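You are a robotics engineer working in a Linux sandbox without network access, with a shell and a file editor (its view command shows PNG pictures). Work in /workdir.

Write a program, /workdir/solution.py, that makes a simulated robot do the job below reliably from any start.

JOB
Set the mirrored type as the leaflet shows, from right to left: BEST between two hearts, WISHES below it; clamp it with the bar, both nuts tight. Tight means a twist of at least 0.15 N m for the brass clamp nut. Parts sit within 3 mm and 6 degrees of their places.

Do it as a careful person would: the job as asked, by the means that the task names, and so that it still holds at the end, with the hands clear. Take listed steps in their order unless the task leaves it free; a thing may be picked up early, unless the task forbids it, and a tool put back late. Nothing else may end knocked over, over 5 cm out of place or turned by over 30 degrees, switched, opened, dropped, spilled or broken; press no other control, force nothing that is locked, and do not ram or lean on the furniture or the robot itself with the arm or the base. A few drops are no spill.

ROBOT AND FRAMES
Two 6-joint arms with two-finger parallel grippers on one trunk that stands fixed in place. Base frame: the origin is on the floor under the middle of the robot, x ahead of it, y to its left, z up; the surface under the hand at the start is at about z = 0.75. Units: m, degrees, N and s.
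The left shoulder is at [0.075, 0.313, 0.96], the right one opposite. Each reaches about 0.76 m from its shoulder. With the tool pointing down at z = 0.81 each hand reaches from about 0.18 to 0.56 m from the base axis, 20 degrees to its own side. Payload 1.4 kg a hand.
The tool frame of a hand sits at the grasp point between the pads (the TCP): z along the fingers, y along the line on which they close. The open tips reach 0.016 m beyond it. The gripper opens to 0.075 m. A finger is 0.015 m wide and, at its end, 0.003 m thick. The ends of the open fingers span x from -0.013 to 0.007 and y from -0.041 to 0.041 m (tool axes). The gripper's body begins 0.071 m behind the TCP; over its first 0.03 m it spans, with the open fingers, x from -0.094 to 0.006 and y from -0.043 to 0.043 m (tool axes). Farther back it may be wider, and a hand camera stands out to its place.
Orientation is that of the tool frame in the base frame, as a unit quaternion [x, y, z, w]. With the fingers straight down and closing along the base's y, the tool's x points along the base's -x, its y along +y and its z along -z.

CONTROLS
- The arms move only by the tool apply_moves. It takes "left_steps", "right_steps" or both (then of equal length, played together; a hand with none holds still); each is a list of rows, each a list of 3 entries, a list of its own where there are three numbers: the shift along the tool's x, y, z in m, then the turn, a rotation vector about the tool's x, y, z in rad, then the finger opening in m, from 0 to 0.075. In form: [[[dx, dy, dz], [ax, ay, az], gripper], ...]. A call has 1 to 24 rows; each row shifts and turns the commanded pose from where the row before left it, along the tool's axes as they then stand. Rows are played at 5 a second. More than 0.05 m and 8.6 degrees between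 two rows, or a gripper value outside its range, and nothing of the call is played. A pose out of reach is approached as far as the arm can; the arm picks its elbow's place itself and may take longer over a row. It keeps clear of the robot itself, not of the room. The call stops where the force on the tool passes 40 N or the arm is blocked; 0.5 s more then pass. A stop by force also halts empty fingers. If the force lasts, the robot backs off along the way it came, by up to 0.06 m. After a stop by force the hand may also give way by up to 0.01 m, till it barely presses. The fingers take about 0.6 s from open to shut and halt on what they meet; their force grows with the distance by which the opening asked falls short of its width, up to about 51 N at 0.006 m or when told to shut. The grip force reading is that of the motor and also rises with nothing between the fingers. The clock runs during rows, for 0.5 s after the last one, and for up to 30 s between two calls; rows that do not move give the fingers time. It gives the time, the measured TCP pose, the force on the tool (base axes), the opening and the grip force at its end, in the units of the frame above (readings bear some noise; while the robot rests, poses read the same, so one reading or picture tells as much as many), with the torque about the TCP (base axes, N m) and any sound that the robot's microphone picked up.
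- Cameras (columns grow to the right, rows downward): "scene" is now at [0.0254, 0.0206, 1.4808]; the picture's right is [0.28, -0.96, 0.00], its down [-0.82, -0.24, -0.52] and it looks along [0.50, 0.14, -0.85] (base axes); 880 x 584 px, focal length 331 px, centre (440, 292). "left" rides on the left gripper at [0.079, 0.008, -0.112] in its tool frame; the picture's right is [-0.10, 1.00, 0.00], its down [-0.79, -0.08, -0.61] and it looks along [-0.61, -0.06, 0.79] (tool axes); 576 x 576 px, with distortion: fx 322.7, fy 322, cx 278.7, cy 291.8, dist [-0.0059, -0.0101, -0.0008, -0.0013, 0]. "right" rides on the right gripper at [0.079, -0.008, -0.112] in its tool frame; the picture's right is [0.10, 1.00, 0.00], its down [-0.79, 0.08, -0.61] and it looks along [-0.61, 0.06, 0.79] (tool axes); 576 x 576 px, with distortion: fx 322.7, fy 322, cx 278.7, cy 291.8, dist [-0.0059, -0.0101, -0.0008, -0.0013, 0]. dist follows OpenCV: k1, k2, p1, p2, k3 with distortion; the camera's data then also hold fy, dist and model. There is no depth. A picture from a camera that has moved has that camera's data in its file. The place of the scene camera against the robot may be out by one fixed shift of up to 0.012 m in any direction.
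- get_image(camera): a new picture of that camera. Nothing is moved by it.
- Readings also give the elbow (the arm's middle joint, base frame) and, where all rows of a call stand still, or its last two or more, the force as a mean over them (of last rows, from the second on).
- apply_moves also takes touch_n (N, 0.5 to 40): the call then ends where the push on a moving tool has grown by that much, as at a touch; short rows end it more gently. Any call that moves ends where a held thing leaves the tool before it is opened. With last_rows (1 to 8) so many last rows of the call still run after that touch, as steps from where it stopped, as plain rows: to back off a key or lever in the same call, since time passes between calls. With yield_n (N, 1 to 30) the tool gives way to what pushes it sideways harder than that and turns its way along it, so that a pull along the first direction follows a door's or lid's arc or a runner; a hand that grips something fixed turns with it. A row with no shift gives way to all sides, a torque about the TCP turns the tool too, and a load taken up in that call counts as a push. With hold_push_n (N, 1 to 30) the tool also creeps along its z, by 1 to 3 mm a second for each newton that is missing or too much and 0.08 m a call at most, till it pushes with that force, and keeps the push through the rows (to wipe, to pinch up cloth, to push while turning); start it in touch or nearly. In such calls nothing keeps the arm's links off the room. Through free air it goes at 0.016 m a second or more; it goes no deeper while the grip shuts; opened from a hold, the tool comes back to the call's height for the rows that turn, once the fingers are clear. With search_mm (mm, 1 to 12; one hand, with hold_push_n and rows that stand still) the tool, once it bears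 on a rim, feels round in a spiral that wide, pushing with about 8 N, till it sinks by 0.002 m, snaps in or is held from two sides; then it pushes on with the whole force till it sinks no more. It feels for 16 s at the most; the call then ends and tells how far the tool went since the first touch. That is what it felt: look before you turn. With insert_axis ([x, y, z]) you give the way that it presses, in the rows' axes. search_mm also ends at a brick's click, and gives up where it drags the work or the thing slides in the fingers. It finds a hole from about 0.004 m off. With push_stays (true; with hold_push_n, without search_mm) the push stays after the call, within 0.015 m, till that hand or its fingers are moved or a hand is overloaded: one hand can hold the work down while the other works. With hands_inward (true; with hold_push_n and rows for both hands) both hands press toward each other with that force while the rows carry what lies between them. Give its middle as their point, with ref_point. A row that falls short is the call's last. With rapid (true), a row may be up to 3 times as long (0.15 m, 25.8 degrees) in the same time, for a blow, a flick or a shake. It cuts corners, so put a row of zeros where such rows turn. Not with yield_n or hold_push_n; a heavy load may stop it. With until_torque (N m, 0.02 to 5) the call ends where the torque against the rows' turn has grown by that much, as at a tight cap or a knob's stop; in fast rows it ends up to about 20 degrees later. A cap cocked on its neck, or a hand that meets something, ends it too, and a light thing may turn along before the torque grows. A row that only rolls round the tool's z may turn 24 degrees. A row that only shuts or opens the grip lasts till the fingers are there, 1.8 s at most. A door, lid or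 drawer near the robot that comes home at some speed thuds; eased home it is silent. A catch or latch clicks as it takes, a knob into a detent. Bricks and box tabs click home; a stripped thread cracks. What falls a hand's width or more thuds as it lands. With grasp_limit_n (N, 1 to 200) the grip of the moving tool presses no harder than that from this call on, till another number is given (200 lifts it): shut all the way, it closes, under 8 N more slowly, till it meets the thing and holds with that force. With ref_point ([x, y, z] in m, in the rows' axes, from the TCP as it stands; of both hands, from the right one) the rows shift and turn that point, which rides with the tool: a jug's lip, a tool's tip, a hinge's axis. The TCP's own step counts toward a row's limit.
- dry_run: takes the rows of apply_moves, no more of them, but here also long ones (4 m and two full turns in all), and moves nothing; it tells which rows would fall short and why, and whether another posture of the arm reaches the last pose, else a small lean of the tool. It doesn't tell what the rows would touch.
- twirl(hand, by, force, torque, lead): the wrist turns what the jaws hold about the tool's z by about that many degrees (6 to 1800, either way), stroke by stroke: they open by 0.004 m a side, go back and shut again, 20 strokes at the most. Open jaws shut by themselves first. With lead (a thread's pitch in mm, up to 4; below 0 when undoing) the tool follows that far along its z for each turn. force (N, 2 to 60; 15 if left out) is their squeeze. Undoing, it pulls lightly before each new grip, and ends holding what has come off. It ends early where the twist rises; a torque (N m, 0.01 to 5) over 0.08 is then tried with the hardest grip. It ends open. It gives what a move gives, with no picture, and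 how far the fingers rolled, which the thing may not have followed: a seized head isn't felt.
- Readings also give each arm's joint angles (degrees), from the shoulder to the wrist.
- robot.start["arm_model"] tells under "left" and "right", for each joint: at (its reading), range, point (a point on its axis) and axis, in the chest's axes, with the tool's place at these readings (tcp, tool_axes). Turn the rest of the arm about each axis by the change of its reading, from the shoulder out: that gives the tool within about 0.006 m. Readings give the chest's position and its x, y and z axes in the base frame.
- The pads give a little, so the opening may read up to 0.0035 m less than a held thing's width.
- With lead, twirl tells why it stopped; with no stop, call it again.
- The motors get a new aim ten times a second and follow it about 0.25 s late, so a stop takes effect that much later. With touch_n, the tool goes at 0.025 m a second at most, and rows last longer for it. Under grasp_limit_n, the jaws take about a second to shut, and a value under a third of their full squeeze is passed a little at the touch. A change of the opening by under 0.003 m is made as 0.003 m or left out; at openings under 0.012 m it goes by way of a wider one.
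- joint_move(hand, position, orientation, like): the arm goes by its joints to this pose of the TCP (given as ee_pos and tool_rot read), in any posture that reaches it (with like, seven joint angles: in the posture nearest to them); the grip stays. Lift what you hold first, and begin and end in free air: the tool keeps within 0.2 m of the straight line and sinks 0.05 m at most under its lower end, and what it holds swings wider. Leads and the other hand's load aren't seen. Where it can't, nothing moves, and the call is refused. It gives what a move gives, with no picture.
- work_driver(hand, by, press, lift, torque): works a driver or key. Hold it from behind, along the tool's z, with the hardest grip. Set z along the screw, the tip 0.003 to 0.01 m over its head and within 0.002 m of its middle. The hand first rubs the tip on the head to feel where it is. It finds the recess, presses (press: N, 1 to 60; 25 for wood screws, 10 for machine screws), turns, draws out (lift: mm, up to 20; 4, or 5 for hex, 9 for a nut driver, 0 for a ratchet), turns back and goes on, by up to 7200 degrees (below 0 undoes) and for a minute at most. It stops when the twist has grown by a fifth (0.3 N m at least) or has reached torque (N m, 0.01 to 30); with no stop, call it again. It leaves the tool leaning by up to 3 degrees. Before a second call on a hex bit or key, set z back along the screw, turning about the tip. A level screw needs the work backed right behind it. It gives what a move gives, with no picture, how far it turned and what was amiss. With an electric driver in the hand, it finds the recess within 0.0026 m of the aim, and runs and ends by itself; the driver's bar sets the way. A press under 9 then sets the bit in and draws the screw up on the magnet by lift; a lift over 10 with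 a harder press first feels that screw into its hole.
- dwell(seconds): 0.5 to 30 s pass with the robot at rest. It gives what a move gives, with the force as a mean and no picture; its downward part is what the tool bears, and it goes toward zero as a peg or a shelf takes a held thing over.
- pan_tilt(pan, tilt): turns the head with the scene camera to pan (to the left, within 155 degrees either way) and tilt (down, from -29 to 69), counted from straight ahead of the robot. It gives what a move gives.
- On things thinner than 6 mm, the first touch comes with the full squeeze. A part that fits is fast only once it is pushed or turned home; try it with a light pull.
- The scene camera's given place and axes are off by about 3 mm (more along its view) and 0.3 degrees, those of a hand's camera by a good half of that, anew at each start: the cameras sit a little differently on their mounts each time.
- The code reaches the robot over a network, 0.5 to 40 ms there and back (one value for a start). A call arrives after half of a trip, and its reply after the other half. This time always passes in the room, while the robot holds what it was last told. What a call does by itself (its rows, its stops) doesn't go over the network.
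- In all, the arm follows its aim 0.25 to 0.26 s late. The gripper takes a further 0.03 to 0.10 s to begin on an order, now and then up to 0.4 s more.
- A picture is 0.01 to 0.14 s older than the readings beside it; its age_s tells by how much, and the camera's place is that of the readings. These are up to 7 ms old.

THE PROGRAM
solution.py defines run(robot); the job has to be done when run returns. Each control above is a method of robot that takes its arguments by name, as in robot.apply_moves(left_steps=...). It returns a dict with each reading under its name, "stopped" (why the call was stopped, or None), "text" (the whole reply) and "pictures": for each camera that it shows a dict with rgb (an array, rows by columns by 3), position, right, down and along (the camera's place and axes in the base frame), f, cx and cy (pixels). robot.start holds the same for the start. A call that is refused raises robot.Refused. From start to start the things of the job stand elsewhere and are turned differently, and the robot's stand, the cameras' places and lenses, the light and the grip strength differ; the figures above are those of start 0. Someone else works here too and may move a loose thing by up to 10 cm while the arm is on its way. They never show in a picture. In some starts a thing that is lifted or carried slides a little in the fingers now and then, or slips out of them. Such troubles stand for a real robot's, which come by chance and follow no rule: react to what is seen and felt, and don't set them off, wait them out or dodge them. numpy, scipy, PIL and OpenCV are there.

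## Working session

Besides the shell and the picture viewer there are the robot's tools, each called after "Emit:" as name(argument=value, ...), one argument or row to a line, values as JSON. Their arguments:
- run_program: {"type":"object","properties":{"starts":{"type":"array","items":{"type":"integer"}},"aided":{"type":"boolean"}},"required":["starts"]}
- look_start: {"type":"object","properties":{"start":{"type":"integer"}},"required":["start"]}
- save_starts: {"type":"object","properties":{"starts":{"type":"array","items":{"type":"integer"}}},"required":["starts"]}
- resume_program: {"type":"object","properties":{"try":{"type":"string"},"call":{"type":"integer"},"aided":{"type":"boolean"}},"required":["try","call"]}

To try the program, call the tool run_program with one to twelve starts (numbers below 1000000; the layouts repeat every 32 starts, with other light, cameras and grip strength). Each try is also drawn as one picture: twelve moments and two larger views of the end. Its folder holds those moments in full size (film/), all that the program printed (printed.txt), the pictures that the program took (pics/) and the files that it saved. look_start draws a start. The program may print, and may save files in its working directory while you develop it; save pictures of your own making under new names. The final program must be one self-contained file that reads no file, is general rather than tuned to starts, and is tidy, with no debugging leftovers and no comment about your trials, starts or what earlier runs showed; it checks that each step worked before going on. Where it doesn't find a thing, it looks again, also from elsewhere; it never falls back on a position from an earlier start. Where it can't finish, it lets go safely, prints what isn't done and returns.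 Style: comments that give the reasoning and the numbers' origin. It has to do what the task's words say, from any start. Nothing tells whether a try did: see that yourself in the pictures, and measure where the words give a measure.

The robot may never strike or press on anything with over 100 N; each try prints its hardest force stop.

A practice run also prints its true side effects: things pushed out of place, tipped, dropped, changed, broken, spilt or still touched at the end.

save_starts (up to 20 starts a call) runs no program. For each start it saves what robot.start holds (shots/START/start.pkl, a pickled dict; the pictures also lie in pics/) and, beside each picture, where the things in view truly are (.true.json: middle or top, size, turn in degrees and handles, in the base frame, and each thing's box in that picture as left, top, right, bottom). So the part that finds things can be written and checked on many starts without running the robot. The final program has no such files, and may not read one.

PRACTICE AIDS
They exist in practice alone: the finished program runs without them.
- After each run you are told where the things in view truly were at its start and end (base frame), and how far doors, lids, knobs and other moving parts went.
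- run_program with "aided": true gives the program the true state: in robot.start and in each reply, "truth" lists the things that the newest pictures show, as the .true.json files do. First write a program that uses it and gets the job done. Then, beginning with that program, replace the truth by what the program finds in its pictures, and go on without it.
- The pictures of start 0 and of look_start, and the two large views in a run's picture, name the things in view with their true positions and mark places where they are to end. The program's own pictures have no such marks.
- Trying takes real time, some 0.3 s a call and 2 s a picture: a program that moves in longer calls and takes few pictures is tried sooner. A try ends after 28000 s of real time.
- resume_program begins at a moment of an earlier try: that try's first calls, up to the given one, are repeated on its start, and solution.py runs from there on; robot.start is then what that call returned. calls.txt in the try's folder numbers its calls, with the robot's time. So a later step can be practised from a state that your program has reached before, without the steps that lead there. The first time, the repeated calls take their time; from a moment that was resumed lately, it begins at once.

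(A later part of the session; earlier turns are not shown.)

```bash
cd /workdir && cat src/a_geometry.py src/b_shapes.py src/c_vision.py
```

```text
import collections
import copy
import itertools

import cv2
import numpy as np
from scipy.spatial.transform import Rotation

MM = 0.001
EX, EY, EZ = np.eye(3)
HANDS = ("left", "right")


class Failure(Exception):
    """A step didn't work."""


# ---------------------------------------------------------------- poses (4 x 4 matrices)

def pose(rot=None, pos=None):
    out = np.eye(4)
    if rot is not None:
        out[:3, :3] = rot
    if pos is not None:
        out[:3, 3] = pos
    return out


def inv(T):
    return pose(T[:3, :3].T, -T[:3, :3].T @ T[:3, 3])


def rotation(vector):
    return cv2.Rodrigues(np.asarray(vector, float))[0]


def rotvec(R):
    return Rotation.from_matrix(R).as_rotvec()


def about(axis, degrees):
    return rotation(np.asarray(axis, float) * np.radians(degrees))


def apply(T, points):
    return np.asarray(points) @ T[:3, :3].T + T[:3, 3]


def shifted(T, by):
    return pose(T[:3, :3], T[:3, 3] + by)


def unit(v):
    return v / (np.linalg.norm(v, axis=-1, keepdims=True) + 1e-12)


def distance(a, b):
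    """Between two poses' origins."""
    return float(np.linalg.norm(a[:3, 3] - b[:3, 3]))


def angle(a, b):
    """Between two poses' orientations, in degrees."""
    return float(np.degrees(np.arccos(np.clip((np.trace(a[:3, :3].T @ b[:3, :3]) - 1) / 2, -1, 1))))


def heading(v):
    return float(np.degrees(np.arctan2(v[1], v[0])))


def wrap(degrees):
    return (degrees + 180.0) % 360.0 - 180.0


def tool_down(yaw, pitch=0.0, roll=0.0):
    """Fingers down and the camera on the robot's side, then turned by yaw about the vertical.
    pitch turns about the closing line (above 0 the camera comes down), roll tips that line."""
    return about(EZ, yaw) @ about(EX, roll) @ about(EY, -pitch) @ np.diag([-1.0, 1.0, -1.0])


# ---------------------------------------------------------------- the arm
# Link lengths and ranges are those of robot.start["arm_model"]. The joints are counted so that
# both arms share one formula: 1 and 6 about +z, 2 to 4 about +y, 5 about +x.

ARM_BASE = {"left": np.array([0.06, 0.3, 0.96]), "right": np.array([0.06, -0.3, 0.96])}
SHOULDER_OUT, UPPER_ARM, FOREARM, WRIST_LINK = 0.02, 0.264, np.array([0.245, 0.06]), 0.074
WRIST_IN_TOOL = np.array([-0.044, 0.0, -0.1663])
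JOINT_LOW = np.radians([-145, -88, 2, -88, -88, -118])
JOINT_HIGH = np.radians([145, 118, 156, 88, 88, 118])      # the elbow less, as the hand would meet the arm
JOINT_AXES = np.array([EZ, EY, EY, EY, EX, EZ])
JOINT_ZERO = np.radians([0, 0, 90, 90, 0, 0])
LINKS = np.array([[0, 0, 0], [SHOULDER_OUT, 0, 0], [0, 0, UPPER_ARM], [FOREARM[0], 0, FOREARM[1]],
                  [0, 0, -WRIST_LINK], [0, 0, 0]])
FLANGE = pose(np.diag([-1.0, 1.0, -1.0]), [WRIST_IN_TOOL[0], 0.0, WRIST_IN_TOOL[2]])


def joint_frames(hand, q):
    T = pose(pos=ARM_BASE[hand])
    frames = []
    for link, axis, turn in zip(LINKS, JOINT_AXES, q - JOINT_ZERO):
        T = T @ pose(rotation(axis * turn), link)
        frames.append(T)
    return frames


def forward(hand, q):
    return joint_frames(hand, q)[-1] @ FLANGE


def inverse(hand, T):
    """Joint angles (elbow up) for tool poses of shape (..., 4, 4), and the room that is left in
    degrees to the nearest joint's end or to the stretched arm; below 0 is out of reach."""
    R = T[..., :3, :3]
    wrist = T[..., :3, 3] + R @ WRIST_IN_TOOL - ARM_BASE[hand]
    q1 = np.arctan2(wrist[..., 1], wrist[..., 0])
    out = np.stack([np.cos(q1), np.sin(q1), 0 * q1], -1)
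    side = np.stack([-np.sin(q1), np.cos(q1), 0 * q1], -1)
    z = R[..., 2]
    q5 = np.arcsin(np.clip((z * side).sum(-1), -1, 1))
    slope = np.arctan2(-(z * out).sum(-1), -z[..., 2])
    axis5 = out * np.cos(slope)[..., None] - EZ * np.sin(slope)[..., None]
    q6 = np.arctan2(-(R[..., 1] * axis5).sum(-1), -(R[..., 0] * axis5).sum(-1))
    r = np.hypot(wrist[..., 0], wrist[..., 1]) + WRIST_LINK * np.sin(slope) - SHOULDER_OUT
    h = wrist[..., 2] + WRIST_LINK * np.cos(slope)
    fore, span = np.hypot(*FOREARM), np.hypot(r, h)
    cosine = (span ** 2 - UPPER_ARM ** 2 - fore ** 2) / (2 * UPPER_ARM * fore)
    bend = np.arccos(np.clip(cosine, -1, 1))
    q2 = np.arctan2(r, h) - np.arctan2(fore * np.sin(bend), UPPER_ARM + fore * np.cos(bend))
    q3 = bend + np.arctan2(FOREARM[1], FOREARM[0])
    q = np.stack([q1, q2, q3, slope + np.pi - q2 - q3, q5, q6], -1)
    room = np.degrees(np.minimum(q - JOINT_LOW, JOINT_HIGH - q).min(-1))
    # A nearly stretched arm is ill-conditioned: 1 mm of spare span counts as 1 degree of room.
    return q, np.minimum(room, (UPPER_ARM + fore - span) / MM)


def read_pose(reply, hand):
    return pose(Rotation.from_quat(reply[hand + "_tool_rot"]).as_matrix(), reply[hand + "_ee_pos"])


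def between(a, b, share):
    """The pose that lies this share of the way from a to b."""
    turn = rotvec(a[:3, :3].T @ b[:3, :3])
    return pose(a[:3, :3] @ rotation(turn * share), a[:3, 3] + share * (b[:3, 3] - a[:3, 3]))
# ---------------------------------------------------------------- solid shapes
# A box is a pose and three half sizes.

def box(low, high, unit_length=MM):
    low, high = np.array(low) * unit_length, np.array(high) * unit_length
    return pose(pos=(low + high) / 2), np.abs(high - low) / 2


def placed(T, boxes):
    return [(T @ frame, half) for frame, half in boxes]


SIGNS = np.array(list(itertools.product((-1, 1), repeat=3)))


def corners(boxes):
    return np.concatenate([apply(frame, SIGNS * half) for frame, half in boxes])


def gaps(points, boxes, limit=0.03):
    """Each point's distance from the nearest box, below 0 inside one, and no more than limit."""
    flat = points.reshape(-1, 3)
    out = np.full(len(flat), limit)
    x, y, z = np.ascontiguousarray(flat.T)
    for frame, half in boxes:
        middle, span = frame[:3, 3], np.abs(frame[:3, :3]) @ half + limit
        near = np.flatnonzero((np.abs(y - middle[1]) < span[1]) & (z < middle[2] + span[2]))
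        near = near[np.abs(x[near] - middle[0]) < span[0]]
        if len(near):
            beyond = np.abs((flat[near] - middle) @ frame[:3, :3]) - half
            gap = np.linalg.norm(np.maximum(beyond, 0), axis=1) + np.minimum(beyond.max(1), 0)
            out[near] = np.minimum(out[near], gap)
    return out.reshape(points.shape[:-1])


def in_sight(points, eye, boxes):
    """Which points an eye, or eyes of shape (n, 1, 3), see past the boxes. Points on a box's
    surface count as outside it."""
    seen = True
    for frame, half in boxes:
        start, way = apply(inv(frame), points), (eye - points) @ frame[:3, :3] + 1e-9
        a, b = (0.1 * MM - half - start) / way, (half - 0.1 * MM - start) / way
        low, high = np.minimum(a, b), np.maximum(a, b)
        enter = np.maximum(np.maximum(low[..., 0], low[..., 1]), low[..., 2])
        leave = np.minimum(np.minimum(high[..., 0], high[..., 1]), high[..., 2])
        seen = seen & ((enter > leave) | (leave < 0) | (enter > 1))
    return seen


# A finger as the other hand's camera shows it, in mm and tool axes: at each z, how far it reaches
# back along x and how thick it is. Its front edge is straight, at x = 7.
FINGER = np.array([[-62, -90, 25], [-50, -90, 24], [-36, -70, 18], [-22, -45, 12], [-12, -34, 7], [0, -21, 5], [17, -4, 2.5]])
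FINGER_FRONT = 7


def finger_points(gap, side, levels):
    points = []
    for z in levels:
        back, thick = (np.interp(z, FINGER[:, 0], FINGER[:, k]) for k in (1, 2))
        for x in np.linspace(back, FINGER_FRONT, int((FINGER_FRONT - back) / (7 if z > -20 else 14)) + 2):
            points += [[x * MM, side * (gap / 2 + y * MM), z * MM] for y in (0, thick)]
    return np.array(points)


def gripper_points(gap):
    """Points on the outside of the hand, and for each the distance that it should keep."""
    fingers = np.concatenate([finger_points(gap, side, (17, 11, 4, -4, -12, -22, -36, -50)) for side in (-1, 1)])
    body = [(x, y, z) for x in np.linspace(-94, 7, 5) for y in (-45, -15, 15, 45) for z in (-55, -85)]
    wrist = [(-44 + 36 * np.cos(a), 36 * np.sin(a), z) for a in np.arange(8) * np.pi / 4 for z in (-130, -195)]
    camera = [(x, y, z) for x, z in ((92, -105), (74, -108), (104, -128), (45, -112)) for y in (-20, 0, 20)]
    points = np.concatenate([fingers, np.array(body + wrist + camera) * MM])
    # The tips are steered by sight; farther up, an error of 2 degrees in the hand's lean adds to that.
    return points, np.minimum(1.5 * MM + 0.035 * np.linalg.norm(points - [0, 0, 0.017], axis=1), 6 * MM)
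# ---------------------------------------------------------------- pictures and edge fitting

MIX = np.array([[0.4, 1, 1], [0.45, 0, -1], [0.15, -1, 0]], np.float32)   # RGB to light, warm, reddish


class View:
    """One picture with its camera's pose; pixel (0, 0) is the middle of the top left pixel."""

    def __init__(self, picture, camera=None):
        self.rgb = np.asarray(picture["rgb"])
        self.focal = np.array([picture["f"], picture.get("fy", picture["f"])], float)
        self.centre = np.array([picture["cx"], picture["cy"]], float) - 0.5
        self.dist = np.asarray(picture.get("dist", np.zeros(5)), float)
        u, _, vt = np.linalg.svd(np.stack([picture["right"], picture["down"], picture["along"]], 1))
        self.given = pose(u @ vt, picture["position"])
        self.camera = self.given if camera is None else camera
        self.free = np.ones(self.rgb.shape[:2], np.uint8)
        # Logarithms make steps of brightness and of colour independent of exposure and colour cast.
        self.smooth = cv2.GaussianBlur(self.rgb.astype(np.float32), (0, 0), 0.6) + 12.0
        self.channels = np.log(self.smooth) @ MIX
        self.edges = self.nearness = None

    def pixels(self, local):
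        """Of points in the camera's own frame."""
        xy = local[..., :2] / np.maximum(local[..., 2:], 0.01)
        x, y = xy[..., 0], xy[..., 1]
        k1, k2, p1, p2, _ = self.dist
        r2 = np.minimum(x * x + y * y, 2.5)
        radial = 1 + k1 * r2 + k2 * r2 * r2
        bent = np.stack([x * radial + 2 * p1 * x * y + p2 * (r2 + 2 * x * x),
                         y * radial + 2 * p2 * x * y + p1 * (r2 + 2 * y * y)], -1)
        return bent * self.focal + self.centre

    def project(self, points):
        return self.pixels(apply(inv(self.camera), points))

    def on_plane(self, px, z):
        """Where the lines of sight through these pixels meet the level plane at height z."""
        px = np.asarray(px, float)
        local = np.concatenate([(px - self.centre) / self.focal, np.ones(px.shape[:-1] + (1,))], -1)
        for _ in range(2):
            local[..., :2] += (px - self.pixels(local)) / self.focal
        rays = local @ self.camera[:3, :3].T
        return self.camera[:3, 3] + rays * ((z - self.camera[2, 3]) / np.minimum(rays[..., 2:], -0.02))

    def sample(self, image, px):
        flat = np.asarray(px, np.float32).reshape(-1, px.shape[-2] if px.ndim > 2 else 1, 2)
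        values = cv2.remap(image, flat, None, cv2.INTER_LINEAR, borderMode=cv2.BORDER_REPLICATE)
        return values.reshape(px.shape[:-1] + image.shape[2:])

    def hide(self, points, margin=3):
        """Takes what a convex thing with these corners covers, and a margin in pixels, out of use."""
        local = apply(inv(self.camera), points)
        if local[:, 2].min() > 0.02:
            hull = cv2.convexHull(np.rint(self.pixels(local)).astype(np.int32))
            cv2.fillConvexPoly(self.free, hull, 0)
            if margin:
                cv2.polylines(self.free, [hull], True, 0, 2 * margin)

    def without(self, boxes, margin=3):
        """A copy in which these boxes are out of use."""
        view = copy.copy(self)
        view.free = self.free.copy()
        for one in boxes:
            view.hide(corners([one]), margin)
        return view

    def sees(self, px, border=4):
        """Which pixels lie in the picture and are in use."""
        h, w = self.free.shape
        x, y = np.rint(px[..., 0]).astype(int), np.rint(px[..., 1]).astype(int)
        inside = (x >= border) & (x < w - border) & (y >= border) & (y < h - border)
        return inside & (self.free[np.clip(y, 0, h - 1), np.clip(x, 0, w - 1)] > 0)


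# An edge point is a row: place (3), tangent (3), kind. Seen from outside a face whose outline runs
# anticlockwise, the kind tells what lies inside the outline.
ANY, DARKER, LIGHTER, GREYER, REDDER = range(5)


def edge_points(outline, kind, step, closed=True, trim=0.0):
    outline = np.asarray(outline, float)
    out = []
    for a, b in zip(outline, np.roll(outline, -1, 0) if closed else outline[1:]):
        length = np.linalg.norm(b - a)
        count = max(1, int(round((length - 2 * trim) / step)))
        along = (trim + (np.arange(count) + 0.5) / count * (length - 2 * trim)) / length
        out.append(np.column_stack([a + along[:, None] * (b - a),
                                    np.tile(np.append((b - a) / length, kind), (count, 1))]))
    return np.concatenate(out)


def rectangle(half_x, half_y, z, x=0.0, y=0.0):
    return np.array([[x + half_x, y + half_y, z], [x - half_x, y + half_y, z],
                     [x - half_x, y - half_y, z], [x + half_x, y - half_y, z]])


def edge_pixels(view, local_pose, edges):
    """Camera-frame points, their pixels, and the picture's normals that point into the outline."""
    local = apply(local_pose, edges[:, :3])
    px = view.pixels(local)
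    tangent = unit(view.pixels(local + 0.2 * MM * edges[:, 3:6] @ local_pose[:3, :3].T) - px)
    return local, px, np.stack([tangent[:, 1], -tangent[:, 0]], 1)


def edge_strength(steps, kind):
    """How well steps of (light, warm, reddish), taken inward, fit each kind of edge."""
    light, warm, reddish = steps[..., 0], steps[..., 1], steps[..., 2]
    return np.select([kind == DARKER, kind == LIGHTER, kind == GREYER, kind == REDDER],
                     [-light, light, -0.5 * warm - 0.5 * light, reddish],
                     np.sqrt(light ** 2 + 0.7 * warm ** 2))


def find_edges(view, px, normal, kind, radius):
    """The offset along each normal of the best edge within radius pixels, and its strength."""
    offsets = np.arange(-radius - 1.0, radius + 1.01, 0.5)
    side = np.stack([-normal[:, 1], normal[:, 0]], 1)
    line = px[:, None] + offsets[:, None] * normal[:, None]
    profile = sum(view.sample(view.smooth, line + k * side[:, None]) for k in (-1, 0, 1))
    # A ratio to the mean, as the logarithm would draw a blurred edge toward its dark side.
    profile = (profile / profile.mean(1, keepdims=True)) @ MIX
    strength = edge_strength(profile[:, 2:] - profile[:, :-2], kind[:, None])
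    offsets = offsets[1:-1]
    inner = strength[:, 1:-1]
    peaks = (inner >= strength[:, :-2]) & (inner >= strength[:, 2:]) & (inner > 0)
    # Beyond about 0.04 a pixel an edge is certain; of two certain ones the nearer is meant.
    merit = peaks * inner / (np.abs(inner) + 0.04) * np.exp(-0.5 * (offsets[1:-1] / radius) ** 2)
    best, rows = merit.argmax(1) + 1, np.arange(len(px))
    before, top, after = (strength[rows, best + k] for k in (-1, 0, 1))
    fraction = np.clip(0.5 * (before - after) / np.minimum(before - 2 * top + after, -1e-6), -0.5, 0.5)
    return offsets[best] + 0.5 * fraction, np.where(merit.max(1) > 0, top, 0.0)


def fit_pose(views, edges_for, start, sigma, radii, prior=None, axes=np.eye(3), weak=0.012):
    """Fits a model's pose to the edges in the views, with a shrinking search radius.

    edges_for gives the model's visible edge points for a camera at a place in the model's frame.
    sigma is how far the pose may leave the prior: metres along, radians about these axes of the model.
    Returns the pose, the share of the visible points that lie on an edge, and their number."""
    T, prior = start.copy(), start if prior is None else prior
    axes = np.kron(np.eye(2), axes)
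    stiffness = axes / np.asarray(sigma, float) ** 2 @ axes.T
    share, count = 0.0, 0
    for radius in radii:
        found = []
        for view in views:
            local_pose = inv(view.camera) @ T
            edges = edges_for(inv(local_pose)[:3, 3])
            local, px, normal = edge_pixels(view, local_pose, edges)
            keep = view.sees(px) & (local[:, 2] > 0.03)
            if keep.any():
                offset, strength = find_edges(view, px[keep], normal[keep], edges[keep, 6], radius)
                found.append((view, edges[keep, :3], px[keep] + offset[:, None] * normal[keep], normal[keep],
                              np.clip(strength / weak - 1.0, 0.0, 1.0)))
        count = sum(len(f[1]) for f in found)
        if count < 8:
            return T, 0.0, count
        for scale in (0.6 * radius, 0.4 * radius, 0.3 * radius):
            off = inv(prior) @ T
            normal_matrix = stiffness
            gradient = -stiffness @ np.concatenate([off[:3, 3], cv2.Rodrigues(off[:3, :3])[0].ravel()])
            good = 0.0
            for view, points, target, normal, trust in found:
                local_pose = inv(view.camera) @ T
                local = apply(local_pose, points)
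                miss = ((target - view.pixels(local)) * normal).sum(1)
                pull = normal * view.focal / local[:, 2:]
                pull = np.column_stack([pull, -(pull * local[:, :2]).sum(1) / local[:, 2]]) @ local_pose[:3, :3]
                jacobian = np.column_stack([pull, np.cross(points, pull)])
                weight = trust / (1 + (miss / max(scale, 0.6)) ** 2) ** 2 / max(scale, 1.0) ** 2
                normal_matrix = normal_matrix + (jacobian.T * weight) @ jacobian
                gradient = gradient + (jacobian.T * weight) @ miss
                good += (trust * (np.abs(miss) < 1.0)).sum()
            step = np.linalg.solve(normal_matrix, gradient)
            T = T @ pose(rotation(step[3:]), step[:3])
            share = good / count
    return T, share, count


def loose(mm, degrees):
    """The sigma of fit_pose; each argument is one number or three."""
    return np.concatenate([np.broadcast_to(mm, 3) * MM, np.radians(np.broadcast_to(degrees, 3))])


def edge_maps(view, kinds, spread):
    """For each kind, 16 maps of how well each pixel's neighbourhood fits an edge of that direction."""
    gx, gy = (cv2.Sobel(view.channels, cv2.CV_32F, *d, scale=0.125) for d in ((1, 0), (0, 1)))
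    kernel = np.ones((2 * spread + 1,) * 2, np.uint8)
    maps = {}
    for kind in kinds:
        size = np.hypot(edge_strength(gx, np.array(kind)), edge_strength(gy, np.array(kind)))
        maps[kind] = []
        for k in range(8 if kind == ANY else 16):
            turn = k * np.pi / 8
            across = edge_strength(gx * np.float32(np.cos(turn)) + gy * np.float32(np.sin(turn)), np.array(kind))
            fit = (np.maximum(across, 0) / (size + 1e-4)) ** 4 * size ** 2 / (size ** 2 + 0.02 ** 2)
            fit = cv2.blur(cv2.dilate(fit * view.free, kernel), kernel.shape)
            maps[kind].append(np.pad(fit, PAD))
        if kind == ANY:
            maps[kind] *= 2
    return maps


PAD = 120


def shift_scores(view, maps, T, edges, reach, stride):
    """The model's fit for each shift of its picture by up to reach pixels, and those shifts."""
    local, px, normal = edge_pixels(view, inv(view.camera) @ T, edges)
    reach = reach // stride * stride
    shifts = np.arange(-reach, reach + 1, stride)
    total = np.zeros((len(shifts),) * 2, np.float32)
    bins = np.rint(np.arctan2(normal[:, 1], normal[:, 0]) / (np.pi / 8)).astype(int) % 16
    h, w = view.free.shape
    for (x, y), k, kind in zip(np.rint(px).astype(int).tolist(), bins.tolist(), edges[:, 6].astype(int).tolist()):
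        if reach - PAD <= x < w + PAD - reach and reach - PAD <= y < h + PAD - reach:
            total += maps[kind][k][y + PAD - reach:y + PAD + reach + 1:stride, x + PAD - reach:x + PAD + reach + 1:stride]
    return total / len(edges), shifts


def moved_in_picture(view, T, shift):
    """The pose, turned about the camera so that its picture shifts by so many pixels."""
    local = apply(inv(view.camera), T[:3, 3])
    wanted = local / local[2] + np.append(shift / view.focal, 0.0)
    swing = pose(rotation(np.cross(unit(local), unit(wanted))))
    return view.camera @ swing @ inv(view.camera) @ T
```

```bash
cd /workdir && cat src/d_chase.py src/e_parts.py src/f_world.py src/h_setup.py src/i_survey.py
```

```text
# ---------------------------------------------------------------- the chase
# Sizes were measured in close pictures. The chase's frame lies in the middle of its top face,
# x along the red arrow (the letters' up), y to the left.

DESK_Z, BOARD_Z, CHASE_Z, STUD_TOP_Z, TYPE_TOP_Z = 0.750, 0.759, 0.771, 0.792, 0.795
DESK_FRONT = -255 * MM
CHASE_HALF = np.array([45, 125]) * MM
POCKET_HALF = np.array([15.3, 10.35]) * MM
POCKETS = [np.array([x, (k - 2.5) * 24, 0]) * MM for x in (22, -22) for k in range(6)]
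TEXT = ["heart", "B", "E", "S", "T", "heart", "W", "I", "S", "H", "E", "S"]   # as POCKETS: from the right
STUD_Y = 108 * MM
ARROW = np.array([[19.25, 94.45, 0], [27, 94.45, 0], [27, 88.5, 0], [38, 98, 0],
                  [27, 107.5, 0], [27, 101.55, 0], [19.25, 101.55, 0]]) * MM


def chase_edges(step=4 * MM, filled=()):
    """A function that gives the chase's edge points for a camera at a given place."""
    fixed = [edge_points(ARROW, REDDER, step / 2, trim=1 * MM)]
    fixed += [edge_points(rectangle(*POCKET_HALF, 0, *place[:2]), DARKER, step, trim=2 * MM)
              for k, place in enumerate(POCKETS) if k not in filled]
    rim = rectangle(*CHASE_HALF, 0)
    sides = [(a, np.cross(unit(b - a), EZ), edge_points([a, b], GREYER, step, False, 8 * MM))
             for a, b in zip(rim, np.roll(rim, -1, 0))]

    def visible(eye):
        # A side that faces the camera is as grey as the top, so its upper edge doesn't show.
        return np.concatenate(fixed + [points for a, out, points in sides if (eye - a) @ out < 0])
    return visible


def search_picture(view, guesses, reach, coarse=chase_edges(10 * MM)):
    """The three poses, each a guess shifted by up to reach pixels, in which these edges fit best."""
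    maps = edge_maps(view, (DARKER, GREYER, REDDER), 1)
    found = []
    for guess in guesses:
        scores, shifts = shift_scores(view, maps, guess, coarse(apply(inv(guess), view.camera[:3, 3])), reach, 2)
        down, right = np.unravel_index(scores.argmax(), scores.shape)
        found.append((scores.max(), moved_in_picture(view, guess, shifts[[right, down]])))
    return [T for _, T in sorted(found, key=lambda f: -f[0])[:3]]
# ---------------------------------------------------------------- the loose parts
# Sizes (mm) were fitted to close pictures. A block's frame lies in its middle: z toward the letter,
# x the letter's up. Its foot sticks out along x, and the bar clamps it there.

FOOT_TOP, BODY_TOP, LETTER_TOP, FOOT_HALF, BODY_HALF, WIDTH_HALF = -7, 14.1, 15, 14.9, 11, 10

# The mirrored letters as traced from above, "right,up" in mm; further outlines are holes.
LETTERS = {
    "heart": ["0,5 -2,6.8 -4.5,7.6 -7.2,6.3 -8.65,3.35 -7.8,.4 0,-7.6 7.8,.4 8.65,3.35 7.2,6.3 4.5,7.6 2,6.8"],
    "B": ["8.2,9.4 -2,9.4 -5.4,8.3 -6.9,6.2 -7.1,4 -6.3,2.1 -4.4,.6 -7,-.9 -8.2,-3.3 -8.1,-5.5 -7,-7.4 -5,-8.7 "
          "-2.2,-9.4 8.2,-9.4", "4.4,1.8 -.8,1.8 -2.7,2.5 -3.3,4.2 -2.8,5.9 -1,6.6 4.4,6.6",
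          "4.4,-6.6 -1.6,-6.6 -3.6,-5.8 -4.4,-3.8 -3.7,-1.8 -1.8,-1 4.4,-1"],
    "E": ["7.7,9.4 -7.1,9.4 -7.1,6.6 3.8,6.6 3.8,1.6 -6.3,1.6 -6.3,-1.3 3.8,-1.3 3.8,-6.6 -7.7,-6.6 -7.7,-9.4 7.7,-9.4"],
    "S": ["-1.5,9.4 -4.2,8.8 -6.4,7.1 -7.3,4.9 -3.8,4.4 -2.1,6.4 .9,6.8 2.8,6.2 3.6,4.4 2.5,2.7 -3.9,1 -6.3,-.4 "
          "-7.8,-3 -7.4,-6.2 -5.7,-8.1 -3.2,-9.2 1.9,-9.4 5,-8.5 7,-6.8 8,-4.6 4.4,-4 2.6,-6.3 -.6,-6.7 -3.3,-5.8 "
          "-4.1,-3.9 -2.6,-2 3.2,-.5 5.6,.7 7.2,3.3 6.8,6.6 5.1,8.3 2.3,9.3"],
    "T": ["8.1,9.4 -8.1,9.4 -8.1,6.6 -1.9,6.6 -1.9,-9.4 1.9,-9.4 1.9,6.6 8.1,6.6"],
    "W": ["-8.8,9.4 -5.4,-9.4 -2.4,-9.4 0,4.5 2.4,-9.4 5.4,-9.4 8.8,9.4 6.2,9.4 3.8,-4.5 1.3,9.4 -1.3,9.4 -3.8,-4.5 "
          "-6.2,9.4"],
    "I": ["1.9,9.4 -1.9,9.4 -1.9,-9.4 1.9,-9.4"],
    "H": ["-4.2,9.4 -8,9.4 -8,-9.4 -4.2,-9.4 -4.2,-1.25 4.2,-1.25 4.2,-9.4 8,-9.4 8,9.4 4.2,9.4 4.2,1.9 -4.2,1.9"],
    "A": ["2.2,9.4 -2.2,9.4 -8.8,-9.4 -5.2,-9.4 -3.6,-4.6 3.6,-4.6 5.2,-9.4 8.8,-9.4", "0,6 2.5,-1.7 -2.5,-1.7"],
    "F": ["6.9,9.4 -7,9.4 -7,6.5 3.1,6.5 3.1,.4 -6.7,.4 -6.7,-2.5 3.1,-2.5 3.1,-9.4 6.9,-9.4"],
    "N": ["8,9.4 3.6,9.4 -4.6,-4.4 -4.6,9.4 -8,9.4 -8,-9.4 -3.5,-9.4 4.6,4.6 4.6,-9.4 8,-9.4"],
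}
OUTLINES = {name: [np.array([[float(up), -float(right), LETTER_TOP] for right, up in (p.split(",") for p in text.split())]) * MM
                   for text in texts] for name, texts in LETTERS.items()}
LETTER_EDGES = {name: np.concatenate([edge_points(outline, DARKER, 2 * MM) for outline in outlines])
                for name, outlines in OUTLINES.items()}
HALF_TURN = pose(about(EZ, 180))


def ring(radius, z, count, kind=ANY):
    turn = np.arange(count) * 2 * np.pi / count
    c, s, flat = np.cos(turn), np.sin(turn), 0 * turn
    return np.column_stack([c * radius * MM, s * radius * MM, flat + z * MM, np.sign(z) * -s, np.sign(z) * c, flat, flat + kind])


def block_outline(step):
    profile = [(FOOT_HALF, -15), (FOOT_HALF, FOOT_TOP), (BODY_HALF, FOOT_TOP), (BODY_HALF, BODY_TOP)]
    profile += [(-x, z) for x, z in reversed(profile)]
    ends = np.array([[(x, y, z) for x, z in profile] for y in (-WIDTH_HALF, WIDTH_HALF)]) * MM
    return np.concatenate([edge_points(end, ANY, step, trim=0.8 * MM) for end in ends]
                          + [edge_points(pair, ANY, step, False, 1 * MM) for pair in zip(*ends)])


# Two faces that the fingers can take: the closing line, the faces' middle and distance, the lean about
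# that line from which the part safely falls into its first stance, how far beside the middle the
# fingers may lie, and the cost of a poor hold.
Jaw = collections.namedtuple("Jaw", "closing middle width lean aside cost")


class Part:
    """A loose thing. Its kind gives
    shape, hull:  its boxes and its outermost points;
    fine, coarse: its edges;
    warmth:       the least log(red / blue) that it shows under any light;
    stances:      how it can lie, each with the turn after which it looks the same;
    jaws, depths: where it is gripped, and how far the fingertips pass a jaw's middle, the best first;
    asides, tips: how far they lie beside it, and by how much the closing line may be tipped."""

    glyph, evidence, merit, home = None, 0.0, 1.0, False
    asides, tips = (0, 3, -3), (0,)
    screens = ()      # boxes that may hide some of it

    def __init__(self, T):
        self.pose = T

    @property
    def boxes(self):
        return placed(self.pose, self.shape)

    @property
    def name(self):
        return (self.glyph + " " if self.glyph else "") + type(self).__name__.lower()

    @classmethod
    def visible(cls, edges, eye):
        return in_sight(edges[:, :3], eye, cls.shape)

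    def own_edges(self, eye):
        return self.fine[self.visible(self.fine, eye)]

    def edges(self, eye):
        """Those that show to an eye at this place in the part's frame."""
        own = self.own_edges(eye)
        return own[in_sight(own[:, :3], eye, placed(inv(self.pose), self.screens))] if self.screens else own


class Block(Part):
    shape = [box((-FOOT_HALF, -WIDTH_HALF, -15), (FOOT_HALF, WIDTH_HALF, FOOT_TOP)),
             box((-BODY_HALF, -WIDTH_HALF, -15), (BODY_HALF, WIDTH_HALF, BODY_TOP))]
    hull = corners(shape)
    fine, coarse, warmth = block_outline(2 * MM), block_outline(4.5 * MM), 0.25
    # Upright, on its T-shaped side, on its front (leaning on foot and top edge), on its letter.
    stances = [(np.eye(3), 180), (about(EX, 90), 360), (about(EY, 100.4), 360), (about(EX, 180), 180)]
    # It tips over at 35 degrees about x and at 46 about y.
    jaws = [Jaw(EX, 3.6 * EZ, 22, 20, 6, 0), Jaw(EY, 0 * EZ, 20, 30, 3, 0), Jaw(EZ, 0 * EZ, 30, 0, 3, 0.5),
            Jaw(EX, -11 * EZ, 29.8, 20, 3, 0.4)]
    depths, asides = (7, 3, 0), (0, 3, -3, 6, -6)

    def own_edges(self, eye):
        own = super().own_edges(eye)
        if self.glyph is None or unit(eye - EZ * LETTER_TOP * MM)[2] < 0.3:
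            return own
        # The letter is raised and dark all over: on the camera's side its outline is that of its base.
        letter = LETTER_EDGES[self.glyph].copy()
        letter[(np.cross(letter[:, 3:6], EZ) * (eye - letter[:, :3])).sum(1) > 0, 2] = BODY_TOP * MM
        # The face's own rim is so close to the letter that the two would be mistaken from afar.
        return np.concatenate([own[(own[:, 2] < (BODY_TOP - 0.1) * MM) | (np.linalg.norm(eye) < 0.165)], letter])


class Nut(Part):
    """A knurled disc, 24 by 10 mm less its bevels, with its axis along z. Four boxes stand in for it."""
    shape = [(pose(about(EZ, turn)), np.array([11.1, 4.6, 5]) * MM) for turn in (0, 45, 90, 135)]
    hull = np.concatenate([ring(12, z, 24)[:, :3] for z in (-5, 5)])
    fine = np.concatenate([ring(11.1, z, 36) for z in (-4.6, 4.6)] + [ring(3.1, z, 12, DARKER) for z in (-5, 5)])
    coarse, warmth = fine[::2], 0.8
    stances = [(np.eye(3), 0), (about(EX, 90), 180)]
    jaws, depths = [Jaw(about(EZ, turn) @ EX, 0 * EZ, 24, 40, 3, 0) for turn in range(0, 180, 15)], (3, 1, -1)

    @classmethod
    def visible(cls, edges, eye):
        way = unit(eye - edges[:, :3])
        from_side = (way[..., :2] * unit(edges[:, :2])).sum(-1) > 0
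        return (way[..., 2] * np.sign(edges[:, 2]) > 0.15) | (from_side & (edges[:, 6] == ANY))


BAR_GRIP = 92      # from the bar's middle; the fingers have room only beyond the rows' ends, at 70
OTHER_END = pose(about(EZ, 180), [0, -2 * BAR_GRIP * MM, 0])


def bar_outline():
    """Only the rounded ends tell where the bar lies lengthwise, so their points lie closer. The holes
    are left out, as their two rims are mistaken for each other."""
    end = np.array([(9.45, 116.7), (8.6, 118.8), (6.45, 119.7), (-6.45, 119.7), (-8.6, 118.8), (-9.45, 116.7)])
    edges = []
    for sign, z in itertools.product((1, -1), (-3.8, 3.8)):
        rim = np.column_stack([sign * np.vstack([end, -end[0]]) - [0, BAR_GRIP], np.full(7, z)]) * MM
        edges += [edge_points(rim[:6], ANY, 1 * MM, False), edge_points(rim[5:], ANY, 4 * MM, False)]
    return np.concatenate(edges)


class Bar(Part):
    """240 by 19 by 8 mm, less its bevels. Its frame lies where it is gripped, y toward the nearer end."""
    shape = [box((-9.45, -119.7 - BAR_GRIP, -3.8), (9.45, 119.7 - BAR_GRIP, 3.8))]
    hull = np.array([(x, y - BAR_GRIP, z) for x in (-10, 10) for y in range(-120, 121, 10) for z in (-4, 4)]) * MM
    fine = coarse = bar_outline()
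    stances = [(np.eye(3), 360)]
    # It may lie so far ahead that only a hand that leans forward reaches it.
    jaws, depths, asides, tips = [Jaw(EX, 0 * EZ, 19.2, 0, 0, 0)], (4, 2), (0,), (0, 4, -4, 8, -8, 12, -12, 16, -16, 20, -20)
# ---------------------------------------------------------------- what stands on the desk

class World:
    """The parts, and the fixed things as they were measured from the chase's top, in mm."""

    def __init__(self, chase):
        self.chase, self.parts = chase, []
        self.seen = chase      # as a hand's camera last showed it; the loose board may creep a little
        self.unseen = []       # where parts may lie that aren't known yet
        self.doubts = []       # where a part was thought to be that a close look didn't bear out
        desk, board, studs = ((z - CHASE_Z) / MM for z in (DESK_Z, BOARD_Z, STUD_TOP_Z))
        self.ground = placed(chase, [box((-600, -900, -200), (600, 900, desk)), box((-65, -330, -200), (125, 330, board))])
        self.studs = placed(chase, [box((-3, y - 3, 0), (3, y + 3, studs)) for y in (-STUD_Y / MM, STUD_Y / MM)])
        self.frame = placed(chase, [box((-53, -133, -50), (53, 133, 0))])      # the chase in its brackets
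        # Behind the board: the leaflet, which leans back by 28 degrees, a box, an organiser and pens.
        leaflet = placed(pose(about(EY, 28), [0.135, 0, desk * MM]), [box((0, 172, -50), (100, 600, 305))])
        self.behind = placed(chase, leaflet + [box((225, -70, -50), (500, 172, 70)), box((178, -240, -50), (500, -140, 85)),
                                               box((205, -700, -50), (500, -70, 150))])
        self.rests = placed(chase, [box((78, y - 5, board), (114, y + 5, -4)) for y in (-60, 60)])
        # What shows edges in a picture without being a loose part: solid things, and the outlines of
        # the board and of the desk's front, and the board's label.
        self.scenery = (self.studs + self.rests + placed(chase, [box((-54, -134, board), (54, 134, 0)),
                                                                 box((-61, 248, board), (-46, 325, board))]))
        outlines = [rectangle(0.095, 0.33, z * MM, 0.03) for z in (board, desk)] + [rectangle(0.3, 0.9, desk * MM, 0.045)]
        self.lines = [apply(chase, np.linspace(a, b, 30)) for outline in outlines for a, b in zip(outline, np.roll(outline, 1, 0))]

    @property
    def type(self):
        """The blocks that are set, by pocket."""
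        return {part.pocket: part for part in self.parts if isinstance(part, Block) and part.home}

    @property
    def type_boxes(self):
        return [one for k in self.type for one in placed(self.seen @ seat(k), Block.shape)]

    def floor(self, points):
        """The height of what lies under each point."""
        local = apply(inv(self.chase), points)[..., :2]

        def within(middle, half):
            return (np.abs(local - middle[:2]) < half).all(-1)

        on_type = np.any([within(POCKETS[k], 0.012) for k in self.type] + [within(EZ, 0)], 0)
        return np.select([on_type, within(EZ, CHASE_HALF), within(0.03 * EX, (0.095, 0.33))], [TYPE_TOP_Z, CHASE_Z, BOARD_Z], DESK_Z)

    def boxes(self, but=()):
        return (self.ground + self.studs + self.rests + self.frame + self.behind + self.unseen
                + [one for part in self.parts if part not in but for one in part.boxes])

    def clearance(self, tools, gap, but=(), carried=None, limit=0.03):
        """For each of the tool poses (n, 4, 4), the least distance that the hand has to spare.
        carried are further points in tool axes."""
        points, keep = gripper_points(gap)
        if carried is not None:
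            points, keep = np.concatenate([points, carried]), np.append(keep, np.full(len(carried), 2 * MM))
        spread = points @ tools[:, :3, :3].transpose(0, 2, 1) + tools[:, None, :3, 3]
        return (gaps(spread, self.boxes(but), limit) - keep).min(1)
# ---------------------------------------------------------------- finding the chase, calibrating

HEAD_AIMS = ((0, 58), (15, 50), (-15, 50))      # pan and tilt


def levelled(T, z):
    return pose(about(EZ, heading(T[:3, 0])), [T[0, 3], T[1, 3], z])


def find_chase(robot):
    """With the head's camera. Its error of about a centimetre only shifts the frame of all that
    follows, as the arms are then calibrated against the chase."""
    for pan, tilt in HEAD_AIMS:
        robot.pan_tilt(pan=pan, tilt=tilt)
        view = View(robot.get_image(camera="scene")["pictures"]["scene"])
        guesses = [pose(about(EZ, yaw), [x, y, CHASE_Z]) for x in np.arange(0.35, 0.66, 0.05)
                   for y in np.arange(-0.2, 0.21, 0.1) for yaw in range(-16, 17, 4)]
        fits = []
        for T in search_picture(view, guesses, 30):
            T[:3, 3] = view.on_plane(view.project(T[:3, 3]), CHASE_Z)
            fits.append(fit_pose([view], chase_edges(), levelled(T, CHASE_Z), loose((20, 20, 5), (0.3, 0.3, 5)), (3, 2, 2)))
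        T, share, _ = max(fits, key=lambda f: f[1])
        if share > 0.55:
            return levelled(T, CHASE_Z)
    raise Failure("the chase was not found")


def calibrate(hand, world, looks=8):
    """Looks at the chase from postures that differ as much as they can in every joint."""
    chase = world.chase
    options = np.array([hand.viewpoint(apply(chase, [0, along * hand.side, 0]), tool_down(*turns), away, lead)
                        for turns in itertools.product(range(-150, 151, 30), (-10, 5, 20, 35), (-25, 0, 25))
                        for away, lead, along in ((0.18, 25, 0.03), (0.23, 22, 0.0), (0.23, 32, 0.04), (0.28, 30, 0.0))])
    options = options[hand.room(options) > 8]
    spare = world.clearance(options, OPEN, limit=0.08)
    q = hand.joints(options)[0]
    q = q / q.std(0)
    novelty = 100.0 - np.linalg.norm(q - q.mean(0), axis=1)
    for _ in range(looks + 5):
        # Until the first pictures are in, the fingers may be 3 cm from where they are thought to be.
        hand.margin = 0.05 if len(hand.samples) < 2 else 0.025
        best = np.argmax(np.where(spare > hand.margin, novelty, -1))
        novelty = np.minimum(novelty, np.linalg.norm(q - q[best], axis=1))
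        hand.travel(options[best], world)
        view = hand.look()
        # Before the first fit the camera may point 6 degrees off, which is 35 pixels.
        guesses = [chase @ pose(about(EZ, turn), [0, 0, dz]) for turn in (-6, -3, 0, 3, 6) for dz in (-0.015, 0, 0.015)]
        fits = [fit_pose([view], chase_edges(), T, loose(30, 10), (8, 6, 4, 3, 2, 2))
                for T in search_picture(view, guesses, 70)]
        seen, share, count = max(fits, key=lambda f: f[1])
        if share > 0.7 and count > 150:
            hand.learn(view, seen, chase)
        if len(hand.samples) == looks:
            break
    if len(hand.samples) < 5:
        raise Failure(f"the {hand.name} camera didn't see the chase often enough")
    hand.margin = TRAVEL_MARGIN
# ---------------------------------------------------------------- looking over the desk

def desk_grid(chase, xs, ys, step=0.03):
    """Points at a block's half height over this stretch of the chase's frame."""
    return apply(chase, [[x, y, 0.0] for x in np.arange(xs[0], xs[1] + 1e-6, step) for y in np.arange(ys[0], ys[1] + 1e-6, step)])


def look_over(hand, world, spots, times=3, most=12):
    """Takes pictures till each spot has shown so many times, each time from another side."""
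    targets = spots[np.unique(np.floor(spots[:, :2] / 0.06), axis=0, return_index=True)[1]]
    turns = [tool_down(*t) for t in itertools.product(range(-150, 151, 30), (-15, 0, 15, 30), (-20, 0, 20))]
    options = np.array([hand.viewpoint(np.zeros(3), R, away, 17) for R in turns for away in (0.22, 0.27)])
    options = np.concatenate([options + pose(np.zeros((3, 3)), target) * [[1], [1], [1], [0]] for target in targets])
    options = options[hand.room(options) > 8]
    options = options[np.random.default_rng(len(world.parts)).permutation(len(options))[:1200]]
    options = options[world.clearance(options, hand.gap, limit=0.04) > 0.025]
    if not len(options):
        return []
    cameras = options @ hand.camera_in_tool
    sights = spots - cameras[:, None, :3, 3]
    ranges = np.linalg.norm(sights, axis=2)
    free = cv2.erode(hand.blank.free, np.ones((41, 41), np.uint8), borderValue=0)
    px = np.clip(np.rint(hand.blank.pixels(sights @ cameras[:, :3, :3])).astype(int), 0, len(free) - 1)
    sights /= ranges[..., None]
    # Beyond 0.35 m a letter's stroke is under 4 pixels wide; in a flat view things hide each other.
    worth = free[px[..., 1], px[..., 0]] * (ranges < 0.35) * (sights[..., 2] < -0.6) * np.minimum(1, 0.28 / ranges)
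    need, chosen = np.full(len(spots), float(times)), []
    while len(chosen) < most:
        gain = worth @ np.where(need > 0.3, need, 0) ** 1.5
        best = gain.argmax()
        if gain[best] < 0.5 + 0.04 * len(spots):
            break
        chosen.append(options[best])
        need -= worth[best]
        worth = worth * np.where(worth[best] > 0, np.minimum(1, np.linalg.norm(sights - sights[best], axis=2) / 0.35), 1)
    views = []
    while chosen:
        nearest = np.abs(hand.joints(np.array(chosen))[0] - hand.q).max(1).argmin()
        hand.travel(chosen.pop(nearest), world)
        views.append(hand.look())
    return views
```

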